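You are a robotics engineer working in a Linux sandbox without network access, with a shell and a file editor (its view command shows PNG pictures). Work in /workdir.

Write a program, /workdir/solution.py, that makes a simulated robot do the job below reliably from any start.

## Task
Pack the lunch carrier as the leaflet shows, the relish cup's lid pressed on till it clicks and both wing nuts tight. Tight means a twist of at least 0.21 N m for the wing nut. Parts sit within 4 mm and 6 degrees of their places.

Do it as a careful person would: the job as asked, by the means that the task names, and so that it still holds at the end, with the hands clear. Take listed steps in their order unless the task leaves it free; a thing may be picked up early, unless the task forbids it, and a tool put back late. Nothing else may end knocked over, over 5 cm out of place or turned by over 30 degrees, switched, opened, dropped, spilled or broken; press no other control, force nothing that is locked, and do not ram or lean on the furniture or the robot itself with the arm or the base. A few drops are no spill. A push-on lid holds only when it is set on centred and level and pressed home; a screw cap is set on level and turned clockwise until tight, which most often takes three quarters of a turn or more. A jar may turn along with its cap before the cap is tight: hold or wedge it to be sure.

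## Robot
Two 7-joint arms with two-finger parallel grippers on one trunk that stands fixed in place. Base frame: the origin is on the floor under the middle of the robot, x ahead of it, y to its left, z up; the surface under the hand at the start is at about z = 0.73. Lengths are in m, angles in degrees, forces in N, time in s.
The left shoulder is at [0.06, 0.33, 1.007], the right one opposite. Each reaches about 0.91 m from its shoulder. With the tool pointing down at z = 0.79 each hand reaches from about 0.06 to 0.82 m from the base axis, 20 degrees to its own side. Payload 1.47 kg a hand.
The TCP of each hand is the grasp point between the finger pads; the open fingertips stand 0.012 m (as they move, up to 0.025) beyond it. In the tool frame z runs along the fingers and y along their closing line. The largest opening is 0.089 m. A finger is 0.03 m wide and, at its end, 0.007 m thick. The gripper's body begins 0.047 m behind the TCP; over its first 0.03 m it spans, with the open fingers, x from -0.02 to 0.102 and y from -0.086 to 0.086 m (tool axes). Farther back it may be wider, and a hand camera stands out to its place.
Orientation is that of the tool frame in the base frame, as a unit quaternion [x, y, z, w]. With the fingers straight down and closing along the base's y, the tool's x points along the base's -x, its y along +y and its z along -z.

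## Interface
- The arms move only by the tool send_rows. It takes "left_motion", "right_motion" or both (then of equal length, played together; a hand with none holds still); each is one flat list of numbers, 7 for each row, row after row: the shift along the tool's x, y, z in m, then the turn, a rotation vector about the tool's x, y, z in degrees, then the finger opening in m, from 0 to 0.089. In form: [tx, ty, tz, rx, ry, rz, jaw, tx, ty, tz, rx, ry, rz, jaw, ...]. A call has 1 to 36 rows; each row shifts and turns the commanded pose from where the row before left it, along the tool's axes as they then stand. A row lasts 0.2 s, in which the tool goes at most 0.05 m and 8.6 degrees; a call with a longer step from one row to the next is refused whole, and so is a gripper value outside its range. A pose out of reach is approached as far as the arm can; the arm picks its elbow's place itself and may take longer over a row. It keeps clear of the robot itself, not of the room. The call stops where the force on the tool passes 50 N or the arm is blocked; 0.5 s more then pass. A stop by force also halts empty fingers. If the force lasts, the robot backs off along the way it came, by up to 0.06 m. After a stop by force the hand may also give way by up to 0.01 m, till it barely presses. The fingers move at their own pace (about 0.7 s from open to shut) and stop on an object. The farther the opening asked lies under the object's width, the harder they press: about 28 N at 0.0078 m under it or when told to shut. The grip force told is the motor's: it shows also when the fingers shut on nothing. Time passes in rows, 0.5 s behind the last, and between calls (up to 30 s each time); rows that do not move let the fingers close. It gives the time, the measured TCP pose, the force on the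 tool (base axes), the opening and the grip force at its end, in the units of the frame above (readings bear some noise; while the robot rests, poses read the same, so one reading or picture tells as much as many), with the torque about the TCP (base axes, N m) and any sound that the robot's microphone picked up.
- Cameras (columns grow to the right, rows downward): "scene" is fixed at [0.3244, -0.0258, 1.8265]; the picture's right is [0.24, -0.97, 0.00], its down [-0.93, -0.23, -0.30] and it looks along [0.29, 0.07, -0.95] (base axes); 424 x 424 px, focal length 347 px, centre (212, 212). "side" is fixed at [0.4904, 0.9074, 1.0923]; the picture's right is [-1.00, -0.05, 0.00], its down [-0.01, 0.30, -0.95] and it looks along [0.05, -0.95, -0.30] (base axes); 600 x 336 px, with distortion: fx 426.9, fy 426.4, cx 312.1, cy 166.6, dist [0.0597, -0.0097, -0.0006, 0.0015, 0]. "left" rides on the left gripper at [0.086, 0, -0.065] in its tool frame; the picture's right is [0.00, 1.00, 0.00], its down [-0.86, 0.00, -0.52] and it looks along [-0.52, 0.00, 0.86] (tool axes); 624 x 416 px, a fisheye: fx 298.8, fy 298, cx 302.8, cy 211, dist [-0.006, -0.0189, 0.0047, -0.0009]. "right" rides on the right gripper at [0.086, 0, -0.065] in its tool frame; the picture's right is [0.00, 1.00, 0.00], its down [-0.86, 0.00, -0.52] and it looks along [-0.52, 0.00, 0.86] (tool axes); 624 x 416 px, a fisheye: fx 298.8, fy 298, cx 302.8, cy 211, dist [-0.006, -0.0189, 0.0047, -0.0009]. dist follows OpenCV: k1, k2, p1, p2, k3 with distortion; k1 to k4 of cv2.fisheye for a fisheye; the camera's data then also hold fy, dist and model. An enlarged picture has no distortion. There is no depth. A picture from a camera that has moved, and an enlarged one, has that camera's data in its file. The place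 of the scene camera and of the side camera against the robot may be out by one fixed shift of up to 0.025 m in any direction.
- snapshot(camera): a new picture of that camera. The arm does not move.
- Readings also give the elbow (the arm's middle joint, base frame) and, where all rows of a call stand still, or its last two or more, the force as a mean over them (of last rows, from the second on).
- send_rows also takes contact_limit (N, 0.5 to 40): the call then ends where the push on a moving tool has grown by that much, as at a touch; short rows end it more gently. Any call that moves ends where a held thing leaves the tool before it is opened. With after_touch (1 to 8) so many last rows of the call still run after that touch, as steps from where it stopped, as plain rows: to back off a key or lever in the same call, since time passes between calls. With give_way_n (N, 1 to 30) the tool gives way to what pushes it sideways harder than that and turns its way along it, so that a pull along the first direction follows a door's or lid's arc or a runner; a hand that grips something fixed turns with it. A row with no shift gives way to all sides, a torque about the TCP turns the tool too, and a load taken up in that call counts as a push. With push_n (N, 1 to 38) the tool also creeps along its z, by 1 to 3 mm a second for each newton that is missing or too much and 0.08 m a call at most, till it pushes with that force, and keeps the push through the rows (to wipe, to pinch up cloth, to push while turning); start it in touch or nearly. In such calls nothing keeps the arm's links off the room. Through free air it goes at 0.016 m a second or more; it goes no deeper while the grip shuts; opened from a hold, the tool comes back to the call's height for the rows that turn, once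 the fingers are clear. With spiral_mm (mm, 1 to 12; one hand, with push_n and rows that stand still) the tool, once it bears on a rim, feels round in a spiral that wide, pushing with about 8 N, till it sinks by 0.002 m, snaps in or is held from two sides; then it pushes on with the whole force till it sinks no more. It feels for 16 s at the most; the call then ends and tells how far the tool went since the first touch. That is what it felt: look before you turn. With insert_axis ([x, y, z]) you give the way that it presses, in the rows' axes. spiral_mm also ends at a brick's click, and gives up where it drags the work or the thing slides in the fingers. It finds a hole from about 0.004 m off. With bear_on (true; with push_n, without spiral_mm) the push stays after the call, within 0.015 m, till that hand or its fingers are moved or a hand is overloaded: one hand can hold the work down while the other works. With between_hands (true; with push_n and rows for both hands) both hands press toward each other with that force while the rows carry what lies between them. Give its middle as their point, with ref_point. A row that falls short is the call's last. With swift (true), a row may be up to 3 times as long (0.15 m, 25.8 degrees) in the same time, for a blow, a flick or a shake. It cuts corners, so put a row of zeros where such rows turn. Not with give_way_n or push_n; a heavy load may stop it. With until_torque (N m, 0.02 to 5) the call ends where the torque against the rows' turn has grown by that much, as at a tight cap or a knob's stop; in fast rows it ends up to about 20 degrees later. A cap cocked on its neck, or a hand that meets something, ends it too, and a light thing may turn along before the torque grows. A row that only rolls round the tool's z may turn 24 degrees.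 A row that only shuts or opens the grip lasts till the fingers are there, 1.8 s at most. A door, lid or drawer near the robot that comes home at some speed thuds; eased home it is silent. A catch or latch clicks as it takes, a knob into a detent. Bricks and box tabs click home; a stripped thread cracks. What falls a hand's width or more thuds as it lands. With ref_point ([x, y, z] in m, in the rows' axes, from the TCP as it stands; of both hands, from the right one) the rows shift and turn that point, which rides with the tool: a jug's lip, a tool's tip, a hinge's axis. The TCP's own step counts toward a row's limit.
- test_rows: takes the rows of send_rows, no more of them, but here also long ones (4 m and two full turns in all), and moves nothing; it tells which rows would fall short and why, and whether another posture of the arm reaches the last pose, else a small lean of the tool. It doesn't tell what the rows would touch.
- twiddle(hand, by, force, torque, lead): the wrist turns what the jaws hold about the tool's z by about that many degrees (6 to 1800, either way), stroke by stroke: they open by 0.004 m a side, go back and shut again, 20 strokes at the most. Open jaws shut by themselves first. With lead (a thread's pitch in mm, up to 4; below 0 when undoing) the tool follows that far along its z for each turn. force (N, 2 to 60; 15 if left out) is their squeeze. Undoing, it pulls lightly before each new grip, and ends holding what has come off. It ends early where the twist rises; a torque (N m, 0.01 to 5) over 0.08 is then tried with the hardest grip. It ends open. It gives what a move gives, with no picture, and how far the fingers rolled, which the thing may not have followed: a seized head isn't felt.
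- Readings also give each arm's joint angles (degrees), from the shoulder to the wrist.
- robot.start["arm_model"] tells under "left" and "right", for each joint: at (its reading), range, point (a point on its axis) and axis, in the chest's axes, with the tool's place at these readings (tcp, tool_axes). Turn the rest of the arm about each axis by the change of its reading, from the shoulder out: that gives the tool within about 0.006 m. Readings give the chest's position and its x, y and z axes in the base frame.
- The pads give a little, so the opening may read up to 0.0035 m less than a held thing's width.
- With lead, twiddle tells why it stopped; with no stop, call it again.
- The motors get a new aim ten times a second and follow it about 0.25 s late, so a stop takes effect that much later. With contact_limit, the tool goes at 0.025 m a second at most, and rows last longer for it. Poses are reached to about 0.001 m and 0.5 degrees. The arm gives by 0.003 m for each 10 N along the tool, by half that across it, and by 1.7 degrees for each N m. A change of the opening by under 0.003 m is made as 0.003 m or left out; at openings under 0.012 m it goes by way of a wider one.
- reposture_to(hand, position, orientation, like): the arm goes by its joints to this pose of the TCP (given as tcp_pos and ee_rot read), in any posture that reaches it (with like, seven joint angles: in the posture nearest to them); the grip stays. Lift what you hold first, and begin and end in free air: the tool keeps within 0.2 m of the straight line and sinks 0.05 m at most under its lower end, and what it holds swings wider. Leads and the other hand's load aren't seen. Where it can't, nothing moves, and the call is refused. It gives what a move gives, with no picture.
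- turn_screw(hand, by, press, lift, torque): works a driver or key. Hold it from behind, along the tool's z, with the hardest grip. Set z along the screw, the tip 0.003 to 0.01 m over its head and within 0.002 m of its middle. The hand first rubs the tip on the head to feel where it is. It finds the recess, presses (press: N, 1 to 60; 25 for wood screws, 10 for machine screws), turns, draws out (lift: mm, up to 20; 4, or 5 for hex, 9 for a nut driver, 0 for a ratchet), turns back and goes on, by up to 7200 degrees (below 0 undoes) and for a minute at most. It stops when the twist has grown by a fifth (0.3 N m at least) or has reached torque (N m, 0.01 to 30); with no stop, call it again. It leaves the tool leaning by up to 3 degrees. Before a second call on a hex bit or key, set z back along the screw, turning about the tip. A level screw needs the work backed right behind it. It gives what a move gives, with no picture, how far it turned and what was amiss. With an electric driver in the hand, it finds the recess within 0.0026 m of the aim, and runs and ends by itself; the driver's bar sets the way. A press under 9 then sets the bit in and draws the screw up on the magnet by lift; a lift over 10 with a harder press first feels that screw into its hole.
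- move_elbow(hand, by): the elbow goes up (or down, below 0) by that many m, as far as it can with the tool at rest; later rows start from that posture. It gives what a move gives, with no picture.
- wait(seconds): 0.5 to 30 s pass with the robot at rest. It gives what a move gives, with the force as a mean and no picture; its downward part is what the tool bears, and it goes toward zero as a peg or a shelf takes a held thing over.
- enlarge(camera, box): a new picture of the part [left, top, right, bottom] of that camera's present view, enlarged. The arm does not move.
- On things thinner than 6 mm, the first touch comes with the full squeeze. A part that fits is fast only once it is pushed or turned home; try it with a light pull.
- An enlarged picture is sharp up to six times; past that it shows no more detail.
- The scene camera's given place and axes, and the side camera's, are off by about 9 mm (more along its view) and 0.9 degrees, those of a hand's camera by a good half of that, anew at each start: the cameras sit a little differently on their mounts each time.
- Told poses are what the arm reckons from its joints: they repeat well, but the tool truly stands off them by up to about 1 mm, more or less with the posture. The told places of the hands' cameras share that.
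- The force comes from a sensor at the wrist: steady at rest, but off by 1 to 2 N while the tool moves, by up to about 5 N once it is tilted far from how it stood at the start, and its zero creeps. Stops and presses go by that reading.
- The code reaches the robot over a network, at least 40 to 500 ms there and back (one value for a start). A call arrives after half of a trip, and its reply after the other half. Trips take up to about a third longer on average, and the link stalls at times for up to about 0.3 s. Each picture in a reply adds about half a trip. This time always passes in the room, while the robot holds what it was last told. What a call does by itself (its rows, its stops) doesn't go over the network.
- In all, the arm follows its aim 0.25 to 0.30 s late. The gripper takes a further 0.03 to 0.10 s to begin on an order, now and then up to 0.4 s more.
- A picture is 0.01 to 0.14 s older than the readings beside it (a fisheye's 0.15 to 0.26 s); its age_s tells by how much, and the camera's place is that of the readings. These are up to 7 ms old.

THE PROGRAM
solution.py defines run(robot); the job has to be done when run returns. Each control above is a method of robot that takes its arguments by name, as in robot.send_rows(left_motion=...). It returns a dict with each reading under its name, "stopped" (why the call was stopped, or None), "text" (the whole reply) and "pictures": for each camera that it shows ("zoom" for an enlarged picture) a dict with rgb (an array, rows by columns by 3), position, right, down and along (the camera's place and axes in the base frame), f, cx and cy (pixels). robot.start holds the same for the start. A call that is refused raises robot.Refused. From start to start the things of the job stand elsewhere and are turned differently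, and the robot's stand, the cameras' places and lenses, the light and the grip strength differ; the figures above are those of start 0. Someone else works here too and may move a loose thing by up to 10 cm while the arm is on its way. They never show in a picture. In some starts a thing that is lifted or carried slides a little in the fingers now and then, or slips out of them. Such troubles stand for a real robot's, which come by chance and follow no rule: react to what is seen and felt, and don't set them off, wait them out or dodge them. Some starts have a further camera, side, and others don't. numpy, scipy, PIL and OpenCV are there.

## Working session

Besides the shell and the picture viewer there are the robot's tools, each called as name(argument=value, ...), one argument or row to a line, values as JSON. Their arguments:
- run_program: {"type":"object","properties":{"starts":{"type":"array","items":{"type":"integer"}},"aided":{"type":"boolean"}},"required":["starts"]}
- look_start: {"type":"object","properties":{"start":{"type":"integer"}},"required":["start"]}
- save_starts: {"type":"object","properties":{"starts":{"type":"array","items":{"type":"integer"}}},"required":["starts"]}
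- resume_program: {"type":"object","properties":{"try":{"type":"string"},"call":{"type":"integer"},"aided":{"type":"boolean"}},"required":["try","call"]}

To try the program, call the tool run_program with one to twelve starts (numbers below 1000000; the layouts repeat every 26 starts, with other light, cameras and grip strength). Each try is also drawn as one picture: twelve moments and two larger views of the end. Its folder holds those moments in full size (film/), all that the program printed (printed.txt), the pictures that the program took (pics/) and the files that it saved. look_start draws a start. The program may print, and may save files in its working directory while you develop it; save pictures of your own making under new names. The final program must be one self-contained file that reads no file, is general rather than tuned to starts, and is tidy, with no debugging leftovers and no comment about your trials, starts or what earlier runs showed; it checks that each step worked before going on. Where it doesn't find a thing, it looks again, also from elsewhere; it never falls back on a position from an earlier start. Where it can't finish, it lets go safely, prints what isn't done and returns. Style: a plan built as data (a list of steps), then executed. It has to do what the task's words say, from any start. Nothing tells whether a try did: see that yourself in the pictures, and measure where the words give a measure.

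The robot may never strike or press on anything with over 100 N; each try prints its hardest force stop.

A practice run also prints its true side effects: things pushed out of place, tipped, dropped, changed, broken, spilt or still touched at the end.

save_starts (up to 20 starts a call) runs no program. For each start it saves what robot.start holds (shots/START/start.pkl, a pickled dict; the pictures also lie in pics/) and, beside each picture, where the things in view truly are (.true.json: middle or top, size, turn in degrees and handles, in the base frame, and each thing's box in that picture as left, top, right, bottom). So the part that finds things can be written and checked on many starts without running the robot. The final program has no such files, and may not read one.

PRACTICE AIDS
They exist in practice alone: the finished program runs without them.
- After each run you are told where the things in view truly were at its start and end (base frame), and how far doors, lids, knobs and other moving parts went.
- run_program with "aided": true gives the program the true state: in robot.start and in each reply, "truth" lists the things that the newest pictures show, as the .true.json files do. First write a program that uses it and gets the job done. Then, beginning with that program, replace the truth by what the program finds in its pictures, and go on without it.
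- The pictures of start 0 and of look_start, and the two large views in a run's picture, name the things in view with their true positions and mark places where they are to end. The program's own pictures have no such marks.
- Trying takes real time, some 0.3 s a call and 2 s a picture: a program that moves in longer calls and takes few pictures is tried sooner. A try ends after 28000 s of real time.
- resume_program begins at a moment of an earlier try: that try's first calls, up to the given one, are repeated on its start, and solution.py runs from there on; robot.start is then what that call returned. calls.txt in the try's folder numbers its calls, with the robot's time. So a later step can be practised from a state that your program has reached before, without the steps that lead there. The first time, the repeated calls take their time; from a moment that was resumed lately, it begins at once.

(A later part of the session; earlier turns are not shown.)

```bash
cd /workdir && cat src/30_vision.py
```

```text
# ---------------------------------------------------------------- pictures and model fitting

def sample(image, pixels):
    flat_pixels = np.clip(pixels.reshape(-1, 2), -9, 9999).astype(np.float32)
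    count = len(flat_pixels)
    rows = np.resize(flat_pixels, (count // 1024 + 1, 1024, 2))
    values = cv2.remap(image, rows, None, cv2.INTER_LINEAR, borderMode=cv2.BORDER_REPLICATE)
    return values.reshape(-1, *image.shape[2:])[:count].reshape(*pixels.shape[:-1], *image.shape[2:])


def edge_field(image, blur):
    """Edge directions as doubled angles, of length near 1 on clear edges and near 0 elsewhere."""
    image = cv2.GaussianBlur(image, (0, 0), max(0.5, blur / 2))
    gx, gy = (cv2.Sobel(image, cv2.CV_32F, *d, scale=1 / 8) for d in ((1, 0), (0, 1)))
    xx, yy, xy = (cv2.GaussianBlur(v.sum(2), (0, 0), blur) for v in (gx * gx, gy * gy, gx * gy))
    return np.dstack([xx - yy, 2 * xy]) / (xx + yy + 9 / max(1, blur) ** 1.5)[..., None]


def doubled(n):
    return np.stack([n[..., 0] ** 2 - n[..., 1] ** 2, 2 * n[..., 0] * n[..., 1]], -1)


def peaks(scores, count, apart):
    """The (row, column) of the highest few peaks of a map."""
    scores, found = scores.copy(), []
    for _ in range(count):
        row, column = np.unravel_index(scores.argmax(), scores.shape)
        found.append((row, column))
        cv2.circle(scores, (int(column), int(row)), apart, -9, -1)
    return found


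class View:
    """A hand camera's picture, with the poses of the tool and the camera when it was taken."""

    def __init__(self, picture, mount, opening):
        axes = Rotation.from_matrix(np.c_[picture["right"], picture["down"], picture["along"]]).as_matrix()
        self.tool = pose(picture["position"], axes) @ inv(CAMERA_MOUNT)
        self.camera = self.tool @ mount
        self.opening = opening
        self.rgb = picture["rgb"]
        self.focal = np.array([picture["f"], picture.get("fy", picture["f"])])
        self.centre = np.array([picture["cx"], picture["cy"]]) - 0.5
        self.lens = picture["dist"] if picture.get("model") == "fisheye" else None
        self.size = np.array(self.rgb.shape[1::-1])
        self.image = cv2.GaussianBlur(16 * np.sqrt(self.rgb.astype(np.float32) + 4), (0, 0), 0.8)
        self.fields, self.screens = {}, []

    @property
    def eye(self):
        return self.camera[:3, 3]

    def project(self, points):
        p = carry(inv(self.camera), points)
        if self.lens is None:
            return self.centre + self.focal * p[..., :2] / np.maximum(p[..., 2:], 1e-4)
        r = np.linalg.norm(p[..., :2], axis=-1, keepdims=True) + 1e-12
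        a = np.arctan2(r, p[..., 2:])
        bent = a * np.polyval([*self.lens[::-1], 1], np.minimum(a, 1.5) ** 2)
        return self.centre + self.focal * p[..., :2] / r * bent

    def scale(self, point):
        """Pixels for each metre at a point."""
        return self.focal[0] / np.linalg.norm(point - self.eye)

    def inside(self, pixels, border=3):
        return ((pixels > border) & (pixels < self.size - border)).all(-1)

    def behind_hand(self, points):
        back = inv(self.tool)
        solids = finger_solids(self.opening, 0.5) + BODY_SOLIDS[:2]
        return hidden(solids, carry(back, self.eye), carry(back, points))

    def clear(self, points, own=None):
        """Which points are in the picture, and behind neither the hand nor a screen (shape, pose) other than own."""
        keep = self.inside(self.project(points)) & ~self.behind_hand(points)
        for shape, at in self.screens:
            if shape is not own:
                keep &= ~hidden(shape.solids, carry(inv(at), self.eye), carry(inv(at), points))
        return keep

    def normals(self, outline):
        pixels = self.project(outline[..., :3])
        along = unit(self.project(outline[..., :3] + 1e-4 * outline[..., 3:]) - pixels)
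        return pixels, along[..., ::-1] * (1, -1)

    def colour(self, points):
        """The middle colour of those points that are in sight, or None."""
        points = points[self.clear(points)]
        return np.median(sample(self.rgb, self.project(points)), axis=0) if len(points) > 2 else None

    def field(self, blur):
        blur = round(2 * max(blur, 0.5)) / 2
        if blur not in self.fields:
            self.fields[blur] = edge_field(self.image, blur)
        return self.fields[blur]

    def agreement(self, outline, blur):
        """For each outline point, how well the picture has an edge along it (1 at best, 0 by chance)."""
        pixels, n = self.normals(outline)
        return (sample(self.field(blur), pixels) * doubled(n)).sum(-1) * self.inside(pixels)

    def edges(self, outline, reach):
        """The clearest near edge across each outline point: its pixel, the normal, and whether there is one."""
        pixels, n = self.normals(outline)
        steps = span(reach + 1, 0.5)
        across = pixels[:, None] + steps[:, None] * n[:, None]
        profile = sum(sample(self.image, across + k * n[:, None, ::-1] * (1, -1)) for k in (-1.5, 0, 1.5)) / 3
        slope = np.linalg.norm(profile[:, 2:] - profile[:, :-2], axis=2)
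        before, here, after, steps = slope[:, :-2], slope[:, 1:-1], slope[:, 2:], steps[2:-2]
        merit = np.where((here >= before) & (here > after) & (here > 2), np.sqrt(here), 0)
        merit = merit * np.exp(-(steps / reach) ** 2)
        best = np.arange(len(outline)), merit.argmax(1)
        bend = np.minimum(before[best] - 2 * here[best] + after[best], -1e-6)
        offset = steps[best[1]] + np.clip(0.25 * (before[best] - after[best]) / bend, -0.5, 0.5)
        return pixels + offset[:, None] * n, n, (merit[best] > 0) & self.inside(pixels)


def solve(misses, x, sigma, soft):
    """Robust Gauss-Newton: makes misses(x) (pixels) small, while x stays within about sigma of zero."""
    for _ in range(5):
        r = misses(x)
        slopes = np.column_stack([(misses(x + 1e-6 * e) - r) / 1e-6 for e in np.eye(len(x))])
        weighted = slopes.T / (1 + (r / soft) ** 2)
        x = x - np.linalg.solve(weighted @ slopes + np.diag(sigma ** -2.0), weighted @ r + x * sigma ** -2.0)
    return x


def seen_outline(shape, T, view):
    outline = shape.outline(carry(inv(T), view.eye))
    return outline[view.clear(carry(T, outline[:, :3]), shape)]


def match(shape, T, views):
    """How well the views show the shape at T: near 1 if they do, near 0 if not."""
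    parts = [v.agreement(placed(T, seen_outline(shape, T, v)), 1) for v in views]
    values = np.concatenate(parts)
    return values.sum() / max(len(values), 30)


def refine(shape, guess, views, sigma, reaches=(2.0, 1.2, 0.7, 0.4)):
    """Draws a pose onto the edges in the views; reaches are the search widths in mm, round by round."""
    x = np.zeros(6)
    for reach in reaches:
        T, marks = guess @ twist(x), []
        for view in views:
            outline = seen_outline(shape, T, view)
            if len(outline) > 5:
                width = max(2.0, reach * MM * view.scale(carry(T, outline[:, :3].mean(0))))
                pixels, n, found = view.edges(placed(T, outline), width)
                marks.append((view, outline[found, :3], pixels[found], n[found]))
        if not marks:
            break

        def misses(v):
            at = guess @ twist(v)
            return np.concatenate([((w.project(carry(at, p)) - q) * n).sum(1) for w, p, q, n in marks])

        x = solve(misses, x, sigma, max(0.7, width / 4))
    return guess @ twist(x)


def search(shape, poses, shifts, view, blur, keep=4, points=60):
    """Tries each pose at each shift and gives the best few that differ; blur (mm) is how loosely they must fit."""
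    found = []
    for T in poses:
        middle = shifted(T, shifts.mean(0))
        outline = shape.outline(carry(inv(middle), view.eye))
        if np.ptp(shifts, axis=0).max() < 0.05:
            outline = seen_outline(shape, middle, view)
        if len(outline) < 8:
            continue
        outline = placed(T, outline[np.linspace(0, len(outline) - 1, min(points, len(outline))).astype(int)])
        width = blur * MM * view.scale(outline[:, :3].mean(0) + shifts.mean(0))
        scores = view.agreement(outline + np.c_[shifts, 0 * shifts][:, None], width).mean(1)
        for _ in range(keep):
            i = scores.argmax()
            found.append((scores[i], shifted(T, shifts[i])))
            scores[np.linalg.norm(shifts - shifts[i], axis=1) < 4 * blur * MM] = -1
    best = []
    for _, T in sorted(found, key=lambda f: -f[0]):
        if all(gap(T, B)[0] > 3 * blur * MM or gap(T, B)[1] > 25 for B in best):
            best.append(T)
        if len(best) == keep:
            break
    return best


def find_mount(views):
    """The camera's true place on the hand, from the fingers in its pictures; and how well they fit."""
    outlines = [placed(view.tool, finger_outline(view.opening)) for view in views]
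    mount, offset = CAMERA_MOUNT, np.zeros(3)
    for half, step in ((24 * MM, 3 * MM), (3 * MM, 0.75 * MM)):
        shifts = offset + grid(*[span(half, step)] * 3)
        scores = 0
        for view, outline in zip(views, outlines):
            view.camera = view.tool @ CAMERA_MOUNT
            moves = np.c_[shifts @ view.tool[:3, :3].T, 0 * shifts][:, None]
            scores = scores + view.agreement(outline - moves, 0.5 * step * view.scale(view.tool[:3, 3])).mean(1)
        offset = shifts[np.argmax(scores)]
    x, rough = np.zeros(6), shifted(CAMERA_MOUNT, offset)

    def misses(v):
        for view in views:
            view.camera = view.tool @ rough @ twist(v)
        return np.concatenate([((view.project(outline[:, :3]) - q) * n).sum(1) * found
                               for view, outline, (q, n, found) in zip(views, outlines, marks)])

    for reach in (8, 5, 3, 2):
        for view in views:
            view.camera = view.tool @ rough @ twist(x)
        marks = [view.edges(outline, reach) for view, outline in zip(views, outlines)]
        x = solve(misses, x, leeway(10, 10, 0.6, 0.6), max(0.7, reach / 4))
    found = np.concatenate([m[2] for m in marks])
    return rough @ twist(x), np.mean(found & (np.abs(misses(x)) < 0.8))
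```

```bash
cd /workdir && cat src/35_finding.py
```

```text
# ---------------------------------------------------------------- finding parts

TABLE_Z, BOARD_Z = 0.730, 0.738
CELL = 1.5 * MM
NUT_RESTS = [(np.eye(4), 180)] + [(pose((0, 9.5 * MM, 7 * MM), rot(X, 90) @ rot(Z, roll)), 360) for roll in (-17, 0, 17)]


def overhead(view, z):
    """The table's width round the camera as a map on the plane at height z: its points and their pixels."""
    xs, ys = np.arange(0.36, 0.96, CELL), view.eye[1] + span(0.45, CELL)
    points = np.dstack([*np.meshgrid(xs, ys), np.full((len(ys), len(xs)), z)])
    return points, view.project(points)


def tint(rgb):
    logs = np.log(np.asarray(rgb, float) + 12)
    return logs - logs.mean(-1, keepdims=True)


def right_colour(shape, T, view):
    seen = None if shape.colour is None else view.colour(carry(T, shape.patch))
    if seen is None:
        return shape.colour is None
    rivals = [BLUE, YELLOW, GREEN, RED] if isinstance(shape, Pan) else [shape]
    off = {rival: np.linalg.norm(tint(seen) - tint(rival.colour)) for rival in rivals}
    return off[shape] < 0.6 and off[shape] == min(off.values())


def yaws(shape, step):
    return np.arange(0, shape.period or step, step)


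def best_fit(shape, guesses, view, reaches):
    """The best of the guesses once each is drawn onto the picture: (match, pose)."""
    fits = [refine(shape, T, [view], shape.leeway, reaches) for T in guesses]
    return max([(match(shape, T, [view]), T) for T in fits], key=lambda fit: fit[0], default=(0, None))


def spot(shape, view, z):
    """Searches a whole picture for a part that stands at about the height z: (match, pose)."""
    points, pixels = overhead(view, z + shape.plan[0, 2])
    edges = edge_field(sample(view.image, pixels), 1.5) * view.inside(pixels)[..., None]
    half, scores = int(0.09 / CELL), -1
    for yaw in yaws(shape, 5):
        plan = placed(turn(Z, yaw), shape.plan)
        column, row = np.round(plan[:, :2] / CELL).astype(int).T + half
        stencil = np.zeros((2 * half + 1, 2 * half + 1, 2), np.float32)
        np.add.at(stencil, (row, column), -doubled(plan[:, 3:5]) / len(plan))
        scores = np.maximum(scores, sum(cv2.filter2D(edges[..., k], -1, stencil[..., k],
                                                     borderType=cv2.BORDER_CONSTANT) for k in (0, 1)))
    shifts = grid(span(3 * MM, 1.5 * MM), span(3 * MM, 1.5 * MM), [0])
    guesses = [T for at in peaks(scores, 6, 16) for T in
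               search(shape, [level((*points[at][:2], z), yaw) for yaw in yaws(shape, 4)], shifts, view, 1.5, keep=1)]
    return best_fit(shape, [T for T in guesses if right_colour(shape, T, view)], view, (4, 3, 2, 1.5, 1))


def brass_blobs(view):
    """Places on the table where something small is yellower than its surroundings, the likeliest first."""
    points, pixels = overhead(view, BOARD_Z + 7 * MM)
    yellow = tint(sample(cv2.GaussianBlur(view.rgb, (0, 0), 0.8), pixels)) @ (0.3, 0.7, -1.0)
    levels = np.clip(80 * yellow + 80, 0, 255).astype(np.uint8)
    ground = cv2.morphologyEx(cv2.medianBlur(levels, 5), cv2.MORPH_OPEN,
                              cv2.getStructuringElement(cv2.MORPH_ELLIPSE, (21, 21)))
    scores = cv2.GaussianBlur((levels.astype(np.float32) - ground) * view.inside(pixels, 8), (0, 0), 4)
    blobs = [points[at] for at in peaks(scores, 30, 16) if scores[at] > 5]
    return [p for p in blobs if 0.41 < p[0] < 0.87 and view.clear(p + 0.004 * grid(span(1, 1), span(1, 1), [0])).all()]


def nut_near(nut, point, view, reach):
    """Fits a nut, upright or on its side, within reach (mm) of a point: (match, pose)."""
    shifts = grid(span(reach * MM, 1 * MM), span(reach * MM, 1 * MM), [0])
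    foot = (*point[:2], BOARD_Z)
    guesses = [T for rest, period in NUT_RESTS for T in
               search(nut, [level(foot, yaw) @ rest for yaw in range(0, period, 10)], shifts, view, 1.0, keep=2)]
    return best_fit(nut, guesses, view, (2, 1.5, 1, 0.7, 0.4))


def near_fit(shape, guess, view, reach):
    """Fits a part that is within reach (mm) of a guess: (match, pose)."""
    step = min(reach / 4, shape.grain)
    turns = [pose(guess[:3, 3], rot(Z, a) @ guess[:3, :3]) for a in (span(reach, reach / 3) if shape.period else [0])]
    shifts = grid(span(reach, step), span(reach, step), [0]) * MM
    guesses = search(shape, turns, shifts, view, step, keep=2)
    return best_fit(shape, [guess] + guesses, view, shape.grain * np.array([1.5, 1, 0.6, 0.35, 0.2]))


def rod_near(tip, view, reach):
    """Fits a rod's tip that is seen within reach (mm) of a guess, without trying to tell its distance."""
    across = unit(np.cross(Z, view.eye - tip[:3, 3]))
    plane = np.array([across, np.cross(across, unit(view.eye - tip[:3, 3]))])
    guesses = search(ROD, [tip], grid(span(reach, 0.15), span(reach, 0.15)) @ plane * MM, view, 0.15, points=90)
    return best_fit(ROD, guesses, view, (0.3, 0.18, 0.1, 0.06))


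def frame_from(guess, sightings):
    """The frame's pose that fits lines of sight (side, eye, a point on it) to its rod tips; and the worst miss."""
    def at(x):
        return level(guess[:3, 3] + x[:3], yaw_of(guess) + np.degrees(x[3]))

    def misses(x):
        return np.concatenate([np.cross(rod_tip(at(x), side)[:3, 3] - eye, unit(point - eye))
                               for side, eye, point in sightings]) / (0.2 * MM)

    x = solve(misses, np.zeros(4), np.array([0.02, 0.02, 0.7 * MM, 0.2]), soft=10)
    return at(x), np.abs(misses(x)).max() * 0.2 * MM


def rod_tip(frame, side):
    return frame @ pose((side * ROD_X * MM, 0, ROD_TOP * MM))
```

```bash
cd /workdir && cat src/40_hand.py src/45_grips.py src/60_plan.py
```

```text
# ---------------------------------------------------------------- the arms

DOWN = turn(Y, 180)
UPPER_ARM, FOREARM, WRIST_BACK, WRIST_OFFSET = 0.298, 0.351, 0.247, 0.076
LONGEST, ROLL_RANGE = 0.638, 150
HAND_SKIN = np.vstack([solid.skin(0.03) for solid in BODY_SOLIDS + CAMERA_SOLIDS])


class Trouble(Exception):
    """Something did not go as it should."""


class Hand:
    """One arm with its gripper and camera. Poses are those of the TCP, as that camera's data reckon them."""

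    def __init__(self, robot, side):
        self.robot, self.side, self.state = robot, side, robot.start
        model = robot.start["arm_model"][side]
        self.shoulder = np.add(robot.start["chest position"], model["point"][0])
        self.wrist_sense = np.sign(np.dot(model["axis"][6], model["tool_axes"][2]))
        self.outward = np.sign(self.shoulder[1])
        self.bias, self.mount, self.jaw = np.eye(4), CAMERA_MOUNT, WIDE_OPEN
        self.aim, self.rested = self.told, False
        self.load, self.hold, self.grip = None, None, None
        self.heard = []
        self.blank = View(robot.start["pictures"][side], CAMERA_MOUNT, WIDE_OPEN)

    def order(self, control, **arguments):
        self.state = control(**arguments)
        self.heard += re.findall("heard: (.*)", self.state["text"])

    def read(self, name):
        return np.array(self.state[f"{self.side}_{name}"])

    @property
    def told(self):
        return pose(self.read("tcp_pos"), Rotation.from_quat(self.read("ee_rot")).as_matrix())

    @property
    def pose(self):
        return self.bias @ self.told

    # What the arm can reach, reckoned with its elbow up.

    def arm(self, place, along):
        """For a TCP and a tool axis: the distance from shoulder to wrist, the forearm's direction, the elbow."""
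        flange = place - WRIST_BACK * along - self.shoulder
        forearm = unit(flange)
        for _ in range(3):
            wrist = flange - WRIST_OFFSET * unit(forearm - along * (forearm @ along))
            length, across = np.linalg.norm(wrist), np.cross(Z, wrist)
            bend = np.degrees(np.arccos(min(1, (length ** 2 + FOREARM ** 2 - UPPER_ARM ** 2) / (2 * length * FOREARM))))
            forearm = rot(across, bend + 12.7) @ unit(wrist)
        return length, forearm, self.shoulder + wrist - FOREARM * rot(across, -12.7) @ forearm

    def roll(self, T):
        """The angle of the wrist's last joint at a pose."""
        forearm = self.arm(T[:3, 3], T[:3, 2])[1]
        return np.degrees(np.arctan2(-forearm @ T[:3, 1], forearm @ T[:3, 0]))

    def posed(self, place, along, roll):
        forearm = self.arm(place, along)[1]
        x = rot(along, roll) @ unit(forearm - along * (forearm @ along))
        return pose(place, np.c_[x, np.cross(along, x), along])

    def strain(self, T):
        """0 for an easy pose, growing toward the arm's limits, and infinite beyond them."""
        along = T[:3, 2]
        length, forearm, _ = self.arm(T[:3, 3], along)
        bend, roll = angle_between(forearm, along), abs(self.roll(T))
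        swivel = angle_between(np.cross(forearm, along), np.cross(forearm, -Z))
        ahead = (T[:3, 3] - WRIST_BACK * along)[0]
        if not (0.3 < length < LONGEST and 25 < bend < 135 and roll < ROLL_RANGE and swivel < 140 and ahead > 0.26):
            return np.inf
        return (max(0, length - 0.6) / 0.04 + max(0, 50 - bend) / 20 + max(0, swivel - 90) / 30
                + max(0, 0.36 - ahead) / 0.08 + 0.5 * (roll / ROLL_RANGE) ** 4)

    def bones(self, T):
        """Points along the arm, from the elbow to the gripper's body."""
        elbow, flange = self.arm(T[:3, 3], T[:3, 2])[2], T[:3, 3] - WRIST_BACK * T[:3, 2]
        return np.vstack([np.linspace(elbow, flange, 8), np.linspace(flange, T[:3, 3] - 0.1 * T[:3, 2], 4)])

    def drawn_in(self, T):
        """The pose, drawn toward the shoulder as far as it takes to reach it."""
        while self.arm(T[:3, 3], T[:3, 2])[0] > LONGEST - 0.004:
            T = shifted(T, 0.003 * unit(flat(self.shoulder - T[:3, 3])))
        return T

    def raised(self, T, ceiling):
        """A pose over T at which the hand and its load are above the ceiling."""
        points = np.vstack([HAND_SKIN, grid([-0.016, 0.016], [-0.05, 0.05], [0.025])]
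                           + ([carry(self.hold, self.load.skin)] if self.load else []))
        return self.drawn_in(shifted(T, max(0, ceiling - carry(T, points)[:, 2].min()) * Z))

    # Moving.

    def send(self, poses, **options):
        """Plays one row for each pose; False if the robot stopped on the way."""
        rows, self.rested = [], False
        for T in poses:
            T = inv(self.bias) @ T
            step, self.aim = untwist(inv(self.aim) @ T), T
            rows.append([*step[:3], *np.degrees(step[3:]), self.jaw])
        for first in range(0, len(rows), 36):
            motion = {f"{self.side}_motion": np.ravel(rows[first:first + 36]).tolist()}
            self.order(self.robot.send_rows, **motion, **options)
            if self.state["stopped"]:
                self.aim = self.told
                return False
        return True

    def way(self, goals, stride):
        """Poses from the present aim through the goals, easing in and out, with the wrist kept off its stop."""
        poses, A = [], self.bias @ self.aim
        joint = self.wrist_sense * self.read("joint angles")[6]
        roll = joint + wrap(self.roll(A) - joint)
        for B in goals:
            distance, angle = gap(A, B)
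            end = self.roll(B) if angle > 20 else roll + wrap(self.roll(B) - roll)
            for count in itertools.count(1 + int(max(distance / stride, angle / 6, abs(end - roll) / 6))):
                shares = np.linspace(0, 1, count + 1)[1:]
                shares -= 0.1 * np.sin(2 * np.pi * shares) * (count > 3)
                leg = [self.posed(A[:3, 3] + s * (B[:3, 3] - A[:3, 3]), unit(A[:3, 2] + s * (B[:3, 2] - A[:3, 2])),
                                  roll + s * (end - roll)) for s in shares]
                if all(np.less(gap(P, Q), (0.048, 8.4)).all() for P, Q in zip([A] + leg, leg)):
                    break
            poses, A, roll = poses + leg, B, end
        return poses

    def go(self, *goals, stride=0.028):
        if not self.send(self.way(goals, stride)):
            raise Trouble(f"the {self.side} arm was stopped: {self.state['stopped']}")
        if gap(self.told, self.aim)[0] > 0.008:
            self.rest()
            if gap(self.told, self.aim)[0] > 0.005:
                self.aim = self.told

    def feel(self, goal, limit, stride=2 * MM):
        """Goes to a pose unless the hand or its load touches something first; True if it got there."""
        return self.send(self.way([goal], stride), contact_limit=limit)

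    def line_up(self, goal, tolerance):
        """Comes down to a pose, making up for the friction in the joints; gives the pose that it had to ask for."""
        asked, marks = goal, carry(self.hold, self.load.marks) if self.load else np.zeros((1, 3))
        for _ in range(5):
            self.go(shifted(asked, 6 * MM * Z), asked, stride=4 * MM)
            self.rest()
            if np.linalg.norm((carry(goal, marks) - carry(self.pose, marks))[:, :2], axis=1).max() < tolerance:
                break
            asked = asked @ blend(np.eye(4), inv(self.pose) @ goal, 0.7)
        return asked

    def bear_on(self, surface, force, until=lambda: False):
        """Comes down on what is at about that pose and presses it with a force, pushing it to neither side."""
        self.rest()
        zero = self.read("force")
        if self.feel(shifted(surface, -0.006 * Z), 3, stride=1 * MM):
            raise Trouble(f"the {self.side} hand finds nothing to press on")
        for _ in range(30):
            felt = self.read("force") - zero
            if felt[2] > force or until():
                return
            if self.pose[2, 3] < surface[2, 3] - 0.008:
                break
            self.send([shifted(self.bias @ self.aim, np.r_[0.5 * felt[:2], -2] * MM)])
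        raise Trouble(f"what the {self.side} hand presses on gives way")

    def roll_by(self, degrees, step, **options):
        """Turns the fingers about their own axis, clockwise if they point down."""
        start = self.bias @ self.aim
        angles = np.linspace(0, degrees, 1 + int(np.ceil(abs(degrees) / step)))[1:]
        return self.send([start @ turn(Z, a) for a in angles], **options)

    def set_jaw(self, opening):
        self.jaw = float(np.clip(opening, 0, WIDE_OPEN))
        self.send([self.bias @ self.aim])

    def lift_elbow(self):
        low = self.arm(self.pose[:3, 3], self.pose[:3, 2])[2][2] - self.read("elbow")[2]
        if low > 0.025:
            self.order(self.robot.move_elbow, hand=self.side, by=float(low))
            self.rested = False

    def rest(self):
        for _ in range(6):
            if self.rested:
                break
            before = self.told
            self.order(self.robot.wait, seconds=0.5)
            self.rested = np.less(gap(before, self.told), (0.3 * MM, 0.15)).all()

    # Looking.

    def view(self, picture):
        view = View(picture, self.mount, float(self.read("opening")))
        self.bias = view.tool @ inv(self.told)
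        view.screens = [(self.load, view.tool @ self.hold)] if self.load else []
        return view

    def wide(self):
        self.rest()
        return self.view(self.robot.snapshot(camera=self.side)["pictures"][self.side])

    def zoom(self, box):
        self.rest()
        return self.view(self.robot.enlarge(camera=self.side, box=[int(v) for v in box])["pictures"]["zoom"])

    def lens(self, T):
        """What the camera would take in with the tool at T."""
        lens = self.blank
        lens.tool, lens.camera, lens.opening = T, T @ self.mount, float(self.read("opening"))
        lens.screens = [(self.load, T @ self.hold)] if self.load else []
        return lens

    def sees(self, T, points):
        lens = self.lens(T)
        return lens.clear(points) & lens.inside(lens.project(points), 40)

    def look(self, points, margin=0.006):
        """An enlarged picture of the points and what is round them."""
        self.rest()
        lens = self.lens(self.pose)
        seen = carry(inv(lens.camera), points)
        slopes = np.clip(seen[:, :2] / np.maximum(seen[:, 2:], 0.01), (-1.4, -0.85), (1.4, 0.85))
        half = max(0.17, np.ptp(slopes, axis=0).max() / 2 + margin / max(0.05, seen[:, 2].mean()))
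        square = (slopes.min(0) + slopes.max(0)) / 2 + half * grid(SIDES, SIDES)
        corners = np.sort(lens.project(carry(lens.camera, np.c_[square, np.ones(4)])), axis=0)
        return self.zoom([*np.clip(corners[1], 0, lens.size - 40), *np.clip(corners[2], 40, lens.size)])


# ---------------------------------------------------------------- ways to hold the parts

@dataclass(eq=False)
class Grip:
    """The tool's pose in a part's axes, the openings to come with and to hold by, and how unwelcome it is."""

    at: np.ndarray
    opening: float
    shut: float
    cost: float


def tool_at(tip, yaw, lean=0, roll=0):
    """Fingers down at tip (mm), closing along y turned by yaw. A lean above 0 tips them so that the camera rises;
    a roll lifts one finger."""
    return level(np.array(tip) * MM, yaw) @ DOWN @ turn(Y, lean) @ turn(X, roll)


def grip(tool, width, spare, squeeze, cost=0.0, depth=0.0):
    """A grip with the fingertips depth beyond the pose tool, on something of that width (all in mm)."""
    at = tool @ pose((0, 0, depth * MM - fingertip(width * MM)))
    return Grip(at, (width + 2 * spare) * MM, max(0, width - squeeze) * MM, cost)


def wall_grips(at):
    return [grip(tool_at(rot(Z, side + off) @ (54, 0, 29), side + off + flip, lean), 4, 9, 10, abs(off) / 30 + abs(lean) / 20)
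            for side, off, flip, lean in grid((90, 270), (0, -15, 15, -30, 30), (-90, 90), (0, -8, 8))]


def round_grips(height, width, spare, squeeze):
    return lambda at: [grip(tool_at((0, 0, height + 0.27 * abs(lean)), yaw, lean), width, spare, squeeze, abs(lean) / 20)
                       for yaw, lean in grid(range(0, 360, 20), (0, -8, 8, -16, 16))]


def wood_grips(at):
    return [grip(tool_at((0, 0, 72), yaw, lean, roll), 14.8, 10, 10, (abs(lean) + abs(roll)) / 20, depth=12)
            for yaw, lean, roll in grid((0, 180), (0, -10, 10, -20, 20), (0, -10, 10, -20, 20))]


def face_grips(at):
    """Grips on the flat of an upright nut's wings."""
    return [grip(tool_at((0, 0, 10.5), yaw), 3.8, 6, 4) for yaw in (0, 180)]


def fingertip_presses(height):
    return lambda at: [grip(tool_at((0, 0, height), yaw), 0, 0, 0) for yaw in range(0, 360, 20)]


def leaning_presses():
    """Tool poses in which the shut fingers lean in from the side and touch the pan lid beside its knob."""
    tips = np.vstack([solid.skin() for solid in finger_solids(0) if solid.high[2] > 0.01])
    poses = [turn(Z, around) @ pose(0.032 * X) @ turn(Z, aside) @ turn(Y, lean) @ grip(tool_at(0 * Z, spin), 0, 0, 0).at
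             for around, aside, lean, spin in grid(range(0, 360, 15), (-25, 0, 25), (55, 68), (0, 90, 180, 270))]
    return [shifted(T, (8 * MM - carry(T, tips)[:, 2].min()) * Z) for T in poses]


def wing_grips(at):
    """Grips across a nut's wing tips, however it lies, with the fingertips just clear of what it lies on."""
    up, grips = at[2, :3], []
    floor = (NUTS[0].skin @ up).min() + 1 * MM
    corners = np.vstack([grid((-15.8, 15.8), (-23, 23), [0]), grid((-15.8, 15.8), (-28, 28), [-0.9])]) * MM
    wing_ends = [grid([16 * side], (-1.9, 1.9), (10, 14)) * MM for side in SIDES]
    for yaw, lean, roll, aside in grid((90, 270), span(112.5, 7.5), span(18, 6), (-8, 0, 8)):
        tool = tool_at((0, 0, 12), yaw, lean, roll) @ pose((aside * MM, 0, 0))
        steep = -tool[:3, 2] @ up
        if steep > 0.86:
            depth = min(7 * MM, ((carry(tool, corners) @ up).min() - floor) / steep)
            bite = (depth - max(carry(inv(tool), end)[:, 2].min() for end in wing_ends)) / MM
            if bite > 0.5:
                cost = max(0, 4 - bite) + (roll / 18) ** 2 + 6 * (1 - steep) + abs(aside) / 80
                grips.append(grip(tool, 32, 5, 8, cost, depth / MM))
    return grips


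# ---------------------------------------------------------------- the plan

@dataclass
class Step:
    """action(job, part, *details) has worked once the part is in the job's list that outcome names."""

    text: str
    action: object
    part: Shape
    outcome: str = "packed"
    details: tuple = ()

    def done(self, job):
        return self.part in getattr(job, self.outcome)


PLAN = [
    Step("thread the blue pan on the rods", Job.thread_on, BLUE, details=(wall_grips, 6)),
    Step("thread the yellow pan on the rods", Job.thread_on, YELLOW, details=(wall_grips, 44)),
    Step("thread the green pan on the rods", Job.thread_on, GREEN, details=(wall_grips, 82)),
    Step("thread the red pan on the rods", Job.thread_on, RED, details=(wall_grips, 120)),
    Step("set the relish cup in the red pan", Job.set_on, CUP, details=(round_grips(8, 46, 4, 3), RED, 8)),
    Step("set the lid on the relish cup", Job.set_on, CUP_LID, details=(round_grips(3, 53, 4, 3), CUP, 16, 2)),
    Step("press the relish cup's lid home", Job.press_home, CUP_LID, "fastened"),
    Step("set the pan lid on the red pan", Job.set_on, PAN_LID, details=(round_grips(11, 24.8, 8, 10), RED, 36.5)),
    Step("thread the handle on the rods", Job.thread_on, HANDLE, details=(wood_grips, 154)),
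    Step("set the first wing nut on a rod", Job.start_nut, NUTS[0]),
    Step("spin the first wing nut down", Job.run_down, NUTS[0], "snug"),
    Step("set the second wing nut on the other rod", Job.start_nut, NUTS[1]),
    Step("spin the second wing nut down", Job.run_down, NUTS[1], "snug"),
    Step("tighten the first wing nut", Job.tighten, NUTS[0], "fastened"),
    Step("tighten the second wing nut", Job.tighten, NUTS[1], "fastened"),
]
```

```bash
cd /workdir && cat src/50_job.py
```

```text
# ---------------------------------------------------------------- the job

LOOSE_PARTS = [FRAME, BLUE, YELLOW, GREEN, RED, HANDLE, PAN_LID, CUP, CUP_LID]
NUT_ENTRY = 4.6  # mm that a nut slips over the rod's tip before its thread takes
WING_OPENING, LAST_ROLL, FINAL_TURN = 0.016, 140, 70
TIGHT = 0.32  # N m, with a margin for the wrist sensor
SURVEY_SPOTS = [(0.62, 0.29), (0.62, 0.08), (0.62, 0.48), (0.52, 0.18), (0.52, 0.40), (0.68, 0.20)]


def hands_apart(A, B):
    """The least distance between two grippers."""
    points = carry(inv(A) @ B, HAND_SKIN)
    return min(solid.distance(points).min() for solid in BODY_SOLIDS + CAMERA_SOLIDS)


def backed_off(T):
    return shifted(T, 0.006 * Z - 0.08 * T[:3, 2])


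class Job:
    """places holds the pose of each part that is known; packed lists the parts that ride on the frame."""

    def __init__(self, robot):
        self.robot = robot
        self.hands = [Hand(robot, "left"), Hand(robot, "right")]
        self.places = {}
        self.packed, self.snug, self.fastened = [], [], []
        self.out = []

    # Moving about.

    @property
    def ceiling(self):
        return TABLE_Z + (0.255 if HANDLE in self.packed else 0.222)

    def move(self, hand, goal):
        if hand not in self.out:
            self.out.append(hand)
        hand.go(hand.raised(hand.pose, self.ceiling), hand.raised(goal, self.ceiling))
        hand.lift_elbow()
        hand.go(goal)

    def travel(self, hand, goal):
        """Moves one hand, with the other out of the way."""
        for other in [h for h in self.out if h is not hand]:
            self.park(other)
        self.move(hand, goal)

    def park(self, hand):
        self.move(hand, hand.posed(np.array([0.42, 0.48 * hand.outward, 1.03]), -Z, 0))
        self.out.remove(hand)

    def obstacles(self, without=()):
        return np.vstack([np.zeros((0, 3))] + [carry(T, part.skin) for part, T in self.places.items()
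                                               if part not in without])

    def cramp(self, T, opening, obstacles, back=Z):
        """How tight a fit it is for the hand to come to T from the direction back."""
        near = obstacles[np.linalg.norm(obstacles[:, :2] - T[:2, 3], axis=1) < 0.2]
        points = carry(inv(T), np.vstack([near - h * back for h in (0, 0.015, 0.04, 0.08)] + [[(9, 9, 9)]]))
        points = points[points[:, 2] < max(0.05, points[:, 2].min() + MM)]
        skin = carry(T, HAND_SKIN)
        room = min([s.distance(points).min() for s in finger_solids(opening) + BODY_SOLIDS + CAMERA_SOLIDS]
                   + [skin[:, 2].min() - BOARD_Z - 0.005])
        overreach = max(0, skin[:, 0].max() - max(0.8, T[0, 3] + 0.04)) / 0.015
        return np.inf if room < 2 * MM else max(0, 1 - room / 0.02) ** 2 * 4 + overreach

    def easiest(self, hand, poses, opening, obstacles, rise, least=np.inf):
        """Of some tool poses, each to be reached from that much higher, the easiest: (effort, its index)."""
        strains, best = [max(hand.strain(T), hand.strain(shifted(T, rise * Z))) for T in poses], None
        for k in np.argsort(strains):
            if strains[k] < least and (effort := strains[k] + self.cramp(poses[k], opening, obstacles)) < least:
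                least, best = effort, k
        return (np.inf, None) if best is None else (least, best)

    def choose(self, part, grips, goals, rise):
        """The hand and the grip that take the part from its place to one of the goals with least effort."""
        obstacles, at = self.obstacles(without=[part]), self.places[part]
        options = [(g.cost + hand.strain(at @ g.at), hand, g) for g in grips(at) for hand in self.hands]
        least, choice = np.inf, None
        for cost, hand, g in sorted(options, key=lambda option: option[0]):
            if cost < least:
                cost = g.cost + self.easiest(hand, [at @ g.at], g.opening, obstacles, 0.03, least - g.cost)[0]
            if cost < least:
                cost += self.easiest(hand, [goal @ g.at for goal in goals], g.opening, obstacles, rise, least - cost)[0]
            if cost < least:
                least, choice = cost, (hand, g)
        if choice is None:
            raise Trouble(f"there is no free way to take the {part.name}")
        return choice

    # Looking.

    def calibrate(self):
        for hand in self.hands:
            for y in (0.32, 0.2, 0.42, 0.26):
                hand.jaw = 0.05
                self.travel(hand, hand.posed(np.array([0.52, y * hand.outward, 1.0]), -Z, 0))
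                hand.mount, quality = find_mount([hand.zoom([180, 190, 430, 416])])
                if quality > 0.8:
                    break
            else:
                raise Trouble(f"the {hand.side} camera does not show its fingers clearly")
            self.survey(hand, SURVEY_SPOTS[0], LOOSE_PARTS)

    def survey(self, hand, where, parts):
        """Looks over the table from one place for those of the parts that are not known."""
        hand.jaw = WIDE_OPEN
        self.travel(hand, pose((where[0], 0.03 + where[1] * hand.outward, 1.0), rot(Y, -20) @ rot(X, 180)))
        view = hand.wide()
        view.screens = [(part, T) for part, T in self.places.items() if part in self.packed + NUTS]
        blobs = brass_blobs(view)[:5] if parts is NUTS else []
        for part in [p for p in parts if p not in self.places]:
            if part in NUTS:
                while blobs and part not in self.places:
                    blob = blobs.pop(0)
                    self.note(part, *nut_near(part, blob, self.look(hand, [blob], 0.03), 8))
            else:
                score, T = spot(part, view, TABLE_Z if part is FRAME else BOARD_Z)
                self.note(part, score if T is not None and abs(T[1, 3] - view.eye[1]) < 0.36 else 0, T)

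    def note(self, part, score, T):
        if score > (0.45 if part is FRAME else 0.55) and all(
                np.linalg.norm((T - other)[:2, 3]) > 0.02 for other in self.places.values()):
            self.places[part] = T

    def locate(self, part):
        for where in SURVEY_SPOTS:
            for hand in sorted(self.hands, key=lambda h: h not in self.out):
                if part not in self.places:
                    self.survey(hand, where, NUTS if part in NUTS else LOOSE_PARTS)
        if part not in self.places:
            raise Trouble(f"the {part.name} is nowhere to be seen")
        return self.places[part]

    def look(self, hand, points, margin=0.006):
        view = hand.look(points, margin)
        view.screens += [(part, self.places[part]) for part in self.packed]
        return view

    def sight(self, hand, part, reach):
        """Measures a part from close by; reach (mm) is how far off it may be."""
        guess = self.places[part]
        score, T = near_fit(part, guess, self.look(hand, carry(guess, part.skin), reach * MM), reach)
        if score < 0.55:
            raise Trouble(f"the {part.name} is no longer where it was")
        self.places[part] = T
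        return T

    def check_hold(self, hand):
        view = hand.look(carry(hand.pose @ hand.hold, hand.load.skin))
        score, T = near_fit(hand.load, view.tool @ hand.hold, view, 3)
        if score < 0.5:
            raise Trouble(f"the {hand.load.name} is not in the fingers as it was")
        hand.hold = inv(view.tool) @ T

    def vantage(self, hand, point, like):
        """A pose above everything, turned much as like is, from which the camera looks steeply down on a point."""
        options, around = [], point + 0.01 * grid(SIDES, SIDES, (-1, 0))
        for yaw, ahead, aside in grid((0, -30, 30, -60, 60, -100, 100, -140, 140, 180), (0.062, 0.1), (0, -0.045, 0.045)):
            T = pose(like[:3, 3], rot(Z, yaw) @ like[:3, :3])
            T = hand.raised(shifted(T, flat(point - carry(T, (ahead, aside, 0)))), self.ceiling)
            if hand.sees(T, around).all():
                slant = np.linalg.norm(unit(hand.lens(T).eye - point)[:2])
                options.append((hand.strain(T) / 3 + 2 * slant + abs(yaw) / 90, len(options), T))
        if not options or not np.isfinite(min(options)[0]):
            raise Trouble(f"the {hand.side} hand finds no place to look from")
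        return min(options)[2]

    def sight_rod(self, hand, side, reach):
        tip = rod_tip(self.places[FRAME], side)
        view = self.look(hand, carry(tip, [(0, 0, 0), (0, 0, -0.02)]), (reach + 6) * MM)
        score, T = rod_near(tip, view, reach)
        if score < 0.45:
            raise Trouble("a rod is not where it was")
        return side, view.eye, T[:3, 3]

    def move_carrier(self, frame):
        by = frame @ inv(self.places[FRAME])
        for part in [FRAME] + self.packed:
            self.places[part] = by @ self.places[part]

    def fit_frame(self, sightings):
        frame, miss = frame_from(self.places[FRAME], sightings)
        if miss > 0.8 * MM:
            raise Trouble("the rods do not stand where they should")
        self.move_carrier(frame)

    def find_rods(self, hand, over):
        """Measures the frame by its rod tips, with the hand turned much as at the pose over."""
        sightings = []
        for side in sorted(SIDES, key=lambda s: carry(inv(over), rod_tip(self.places[FRAME], s)[:3, 3])[0]):
            self.travel(hand, self.vantage(hand, rod_tip(self.places[FRAME], side)[:3, 3], over))
            sightings.append(self.sight_rod(hand, side, 7))
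        self.fit_frame(sightings)
        return side

    # Handling.

    def fetch(self, part, grips, goals, rise):
        """Takes up a part so that it can go to one of the goals; gives the hand and the index of that goal."""
        self.locate(part)
        for height, reach in ((0.09, 12), (0.03, 4)):
            hand, g = self.choose(part, grips, goals, rise)
            hand.jaw, over = g.opening, hand.drawn_in(shifted(self.places[part] @ g.at, height * Z))
            if np.less(gap(hand.pose, over), (0.1, 35)).all():
                hand.go(over)
            else:
                self.travel(hand, over)
            at = self.sight(hand, part, reach)
        hand.go(shifted(at @ g.at, 0.03 * Z))
        if not hand.feel(at @ g.at, 5, stride=4 * MM):
            if gap(hand.pose, at @ g.at)[0] > 3 * MM:
                raise Trouble(f"the fingers met something on their way round the {part.name}")
            hand.go(shifted(hand.pose, 1.5 * MM * Z))
        hand.set_jaw(g.shut)
        hand.load, hand.hold, hand.grip = part, inv(hand.pose) @ self.places.pop(part), g
        hand.go(shifted(hand.pose, 0.025 * Z), stride=8 * MM)
        self.check_hold(hand)
        return hand, self.easiest(hand, [goal @ inv(hand.hold) for goal in goals], g.opening, self.obstacles(), rise)[1]

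    def let_go(self, hand):
        """Opens the fingers and draws them off the part."""
        part, self.places[hand.load] = hand.load, hand.pose @ hand.hold
        hand.set_jaw(hand.grip.opening)
        hand.load = None
        hand.go(hand.drawn_in(shifted(hand.pose, 0.04 * Z)), stride=0.012)
        return part

    def check_seat(self, hand, part, seat, sunk=0.0):
        self.sight(hand, part, 3)
        off = inv(seat) @ self.places[part]
        if np.linalg.norm(off[:2, 3]) > 3 * MM or not -3 * MM < off[2, 3] < 3 * MM + sunk or tilt_of(off) > 4:
            raise Trouble(f"the {part.name} does not sit as it should")
        self.packed.append(part)

    # The steps.

    def thread_on(self, part, grips, height):
        """Lowers a part over both rods till its foot is that high (mm) on the frame."""
        seats = [level(height * MM * Z, yaw) for yaw in (0, 180)]
        entry = (ROD_TOP - height) * MM - part.marks[0, 2]

        def tool(rise):
            return shifted(self.places[FRAME] @ seats[k], rise * Z) @ inv(hand.hold)

        hand, k = self.fetch(part, grips, [self.locate(FRAME) @ seat for seat in seats], entry + 0.025)
        near = self.find_rods(hand, tool(entry))
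        self.travel(hand, hand.raised(tool(entry), self.ceiling))
        self.check_hold(hand)
        if not hand.feel(tool(entry + 0.011), 5, stride=5 * MM):
            raise Trouble(f"the {part.name} met something over the rods")
        asked = hand.line_up(tool(entry + 0.005), 0.7 * MM)
        if not hand.feel(shifted(asked, -0.017 * Z), 3, stride=1 * MM):
            raise Trouble(f"the {part.name} does not go over the rods")
        self.sight_rod(hand, near, 2)
        hand.feel(shifted(asked, -(entry + 0.012) * Z), 5, stride=4 * MM)
        self.let_go(hand)
        self.check_seat(hand, part, self.places[FRAME] @ seats[k])

    def set_on(self, part, grips, support, height, sunk=0):
        """Sets a round part on the middle of another, with its foot that much (mm) higher than the other's."""
        def seat():
            return level(self.places[support][:3, 3] + height * MM * Z, 20 * k)

        def tool(rise):
            return shifted(seat(), rise * Z) @ inv(hand.hold)

        goals = [level(self.places[support][:3, 3] + height * MM * Z, yaw) for yaw in range(0, 360, 20)]
        hand, k = self.fetch(part, grips, goals, 0.04)
        self.travel(hand, hand.drawn_in(tool(0.07)))
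        self.sight(hand, support, 8)
        hand.go(tool(0.04), tool(0.025))
        self.check_hold(hand)
        self.sight(hand, support, 2)
        asked = hand.line_up(tool(0.012), 0.5 * MM)
        hand.feel(shifted(asked, -0.02 * Z), 3, stride=1 * MM)
        self.let_go(hand)
        self.check_seat(hand, part, seat(), sunk * MM)

    def press_home(self, lid):
        """Presses on the middle of a lid till it is heard to click."""
        hand, g = self.choose(lid, fingertip_presses(11.1), [self.places[lid]], 0.03)

        def tool(rise):
            return level(self.places[lid][:3, 3] + rise * Z, yaw_of(self.places[lid])) @ g.at

        def clicked():
            return any(word in sound for sound in hand.heard for word in ("snap", "click"))

        hand.jaw, hand.heard = 0, []
        self.travel(hand, tool(0.04))
        self.sight(hand, lid, 4)
        hand.line_up(tool(0.005), 1 * MM)
        hand.bear_on(tool(0), 40, until=clicked)
        hand.go(tool(0.04), stride=8 * MM)
        self.packed.remove(lid)
        if not clicked():
            raise Trouble(f"the {lid.name} does not click")
        self.check_seat(hand, lid, self.places[lid])
        self.fastened.append(lid)

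    def two_views(self, hand, point, near):
        """Two poses close to the pose near from which the camera sees a point from different sides."""
        obstacles, around, options = self.obstacles(), point + 0.005 * grid(SIDES, SIDES, (-1, 1)), []
        for shift in grid(span(0.03, 0.015), span(0.03, 0.015), (0, 0.015)):
            T = shifted(near, shift)
            if hand.sees(T, around).all():
                effort = hand.strain(T) + self.cramp(T, hand.grip.opening, obstacles)
                options.append((T, hand.lens(T).eye - point, effort))
        pairs = [(a[2] + b[2] + 60 / (1 + angle_between(a[1], b[1])), a[0], b[0])
                 for a, b in itertools.combinations(options, 2)]
        effort, *poses = min(pairs, key=lambda pair: pair[0], default=[np.inf])
        if not np.isfinite(effort):
            raise Trouble(f"the {hand.side} hand finds no place to look from")
        return poses

    def start_nut(self, nut):
        """Sets a nut on a free rod, so deep that the thread keeps it."""
        taken = [np.sign(carry(inv(self.places[FRAME]), self.places[n][:3, 3])[0]) for n in NUTS if n in self.packed]
        seats = [level(np.array([side * ROD_X, 0, ROD_TOP - NUT_ENTRY]) * MM, yaw)
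                 for side in SIDES if side not in taken for yaw in range(0, 360, 15)]

        def tool(rise):
            return shifted(self.places[FRAME] @ seats[k], rise * Z) @ inv(hand.hold)

        hand, k = self.fetch(nut, wing_grips, [self.places[FRAME] @ seat for seat in seats], 0.03)
        side, sightings = np.sign(seats[k][0, 3]), []
        self.travel(hand, hand.raised(tool(0.03), self.ceiling))
        for T in self.two_views(hand, rod_tip(self.places[FRAME], side)[:3, 3], tool(0.025)):
            if not (hand.feel(shifted(T, 0.01 * Z), 6, stride=5 * MM) and hand.feel(T, 6, stride=5 * MM)):
                raise Trouble(f"the {hand.side} hand met something beside the rod")
            sightings.append(self.sight_rod(hand, side, 5))
        self.fit_frame(sightings)
        hand.go(tool(0.025), stride=8 * MM)
        self.check_hold(hand)
        asked = hand.line_up(tool(0.009), 0.4 * MM)
        hand.feel(shifted(asked, -0.011 * Z), 3, stride=1 * MM)
        if (hand.pose - tool(0))[2, 3] > 2 * MM:
            raise Trouble(f"the {nut.name} does not go on the rod")
        self.let_go(hand)
        self.check_seat(hand, nut, self.places[FRAME] @ seats[k])

    def wing_poses(self, hand, nut):
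        """The poses in which a hand holds a nut on its rod with room to turn it, the most room first."""
        at = level(self.places[nut][:3, 3], yaw_of(self.places[nut]))
        poses = [at @ g.at for g in face_grips(at)]
        return sorted([T for T in poses if -LAST_ROLL <= hand.roll(T) < LAST_ROLL - FINAL_TURN], key=hand.roll)

    def take_wings(self, hand, nut, like):
        """From just over a nut on its rod, measures it and closes the fingers on its wings."""
        at = self.sight(hand, nut, 5)
        at = level(at[:3, 3], yaw_of(at))
        T = min([at @ g.at for g in face_grips(at)], key=lambda T: gap(T, like)[1])
        asked = hand.line_up(shifted(T, 0.011 * Z), 0.6 * MM)
        if not hand.feel(shifted(asked, -0.011 * Z), 5):
            raise Trouble(f"the fingers met something on their way round the {nut.name}")
        hand.set_jaw(0)
        if not 2 * MM < hand.read("opening") < 7 * MM:
            raise Trouble(f"the fingers do not lie on the wings of the {nut.name}")
        return inv(hand.pose) @ at

    def leave_wings(self, hand, nut, hold):
        self.places[nut] = hand.pose @ hold
        hand.set_jaw(WING_OPENING)
        hand.go(shifted(hand.pose, 0.02 * Z), stride=8 * MM)

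    def run_down(self, nut):
        """Spins a nut down, half a turn at a time, till it meets the handle."""
        hand = min(self.hands, key=lambda h: h.strain(h.posed(self.places[nut][:3, 3] + 0.055 * Z, -Z, 0)))
        hand.jaw = WING_OPENING
        self.travel(hand, shifted(self.wing_poses(hand, nut)[0], 0.02 * Z))
        for _ in range(24):
            hold = self.take_wings(hand, nut, hand.pose)
            free = hand.roll_by(min(180, LAST_ROLL - hand.roll(hand.pose)), 10, until_torque=0.13)
            self.leave_wings(hand, nut, hold)
            if not free and (inv(self.places[HANDLE]) @ self.places[nut])[2, 3] < 37.5 * MM:
                self.snug.append(nut)
                return
            hand.roll_by(hand.roll(self.wing_poses(hand, nut)[0]) - hand.roll(hand.pose), 20)
        raise Trouble(f"the {nut.name} does not come down on the handle")

    def pair_for(self, nut):
        """The hand that turns a nut and its pose; the other hand and a pose in which it bears on the pan lid."""
        lid = level(self.places[PAN_LID][:3, 3], yaw_of(self.places[FRAME]))
        presses, obstacles, options = [lid @ T for T in leaning_presses()], self.obstacles([PAN_LID]), []
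        for turner, holder in itertools.permutations(self.hands):
            strains = [holder.strain(T) + holder.strain(backed_off(T)) for T in presses]
            for turning in self.wing_poses(turner, nut):
                options += [(turner.strain(turning) + strain / 2, turner, turning, holder, T)
                            for strain, T in zip(strains, presses)]
        least, choice = np.inf, None
        for effort, turner, turning, holder, T in sorted(options, key=lambda option: option[0]):
            if effort < least:
                apart = np.linalg.norm(turner.bones(turning)[:, None] - holder.bones(T), axis=2).min()
                effort += max(0, 0.22 - apart) / 0.03 if apart > 0.14 else np.inf
            if effort < least:
                room = min(hands_apart(turning @ turn(Z, a), T) for a in (0, FINAL_TURN / 2, FINAL_TURN))
                effort += max(0, 0.05 - room) / 0.015 if room > 0.02 else np.inf
            if effort < least and (effort := effort + self.cramp(T, 0, obstacles, -T[:3, 2]) / 2) < least:
                least, choice = effort, (turner, turning, holder, T)
        if choice is None:
            raise Trouble(f"the hands find no room to turn the {nut.name} and hold the carrier")
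        return choice

    def tighten(self, nut):
        """Turns a nut tight while the other hand holds the carrier down."""
        turner, turning, holder, press = self.pair_for(nut)
        turner.jaw, holder.jaw = WING_OPENING, 0
        self.travel(turner, shifted(turning, 0.02 * Z))
        self.sight(turner, nut, 5)
        self.move(holder, backed_off(press))
        if not holder.feel(shifted(press, 0.006 * Z), 5, stride=5 * MM):
            raise Trouble(f"the {holder.side} hand met something over the pan lid")
        holder.bear_on(press, 14)
        turner.rest()
        zero, twists = turner.read("wrist_torque")[2], [0]
        hold = self.take_wings(turner, nut, turning)
        while sorted(twists)[-2:][0] < TIGHT and len(twists) * 5 < FINAL_TURN:
            turner.roll_by(5, 2.5)
            twists.append(turner.read("wrist_torque")[2] - zero)
        self.leave_wings(turner, nut, hold)
        holder.go(shifted(press, 0.008 * Z), backed_off(press), stride=8 * MM)
        self.park(holder)
        self.sight(turner, nut, 5)
        if sorted(twists)[-2] < TIGHT:
            self.snug.remove(nut)
            raise Trouble(f"the {nut.name} turns on without getting tight")
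        self.fastened.append(nut)
```

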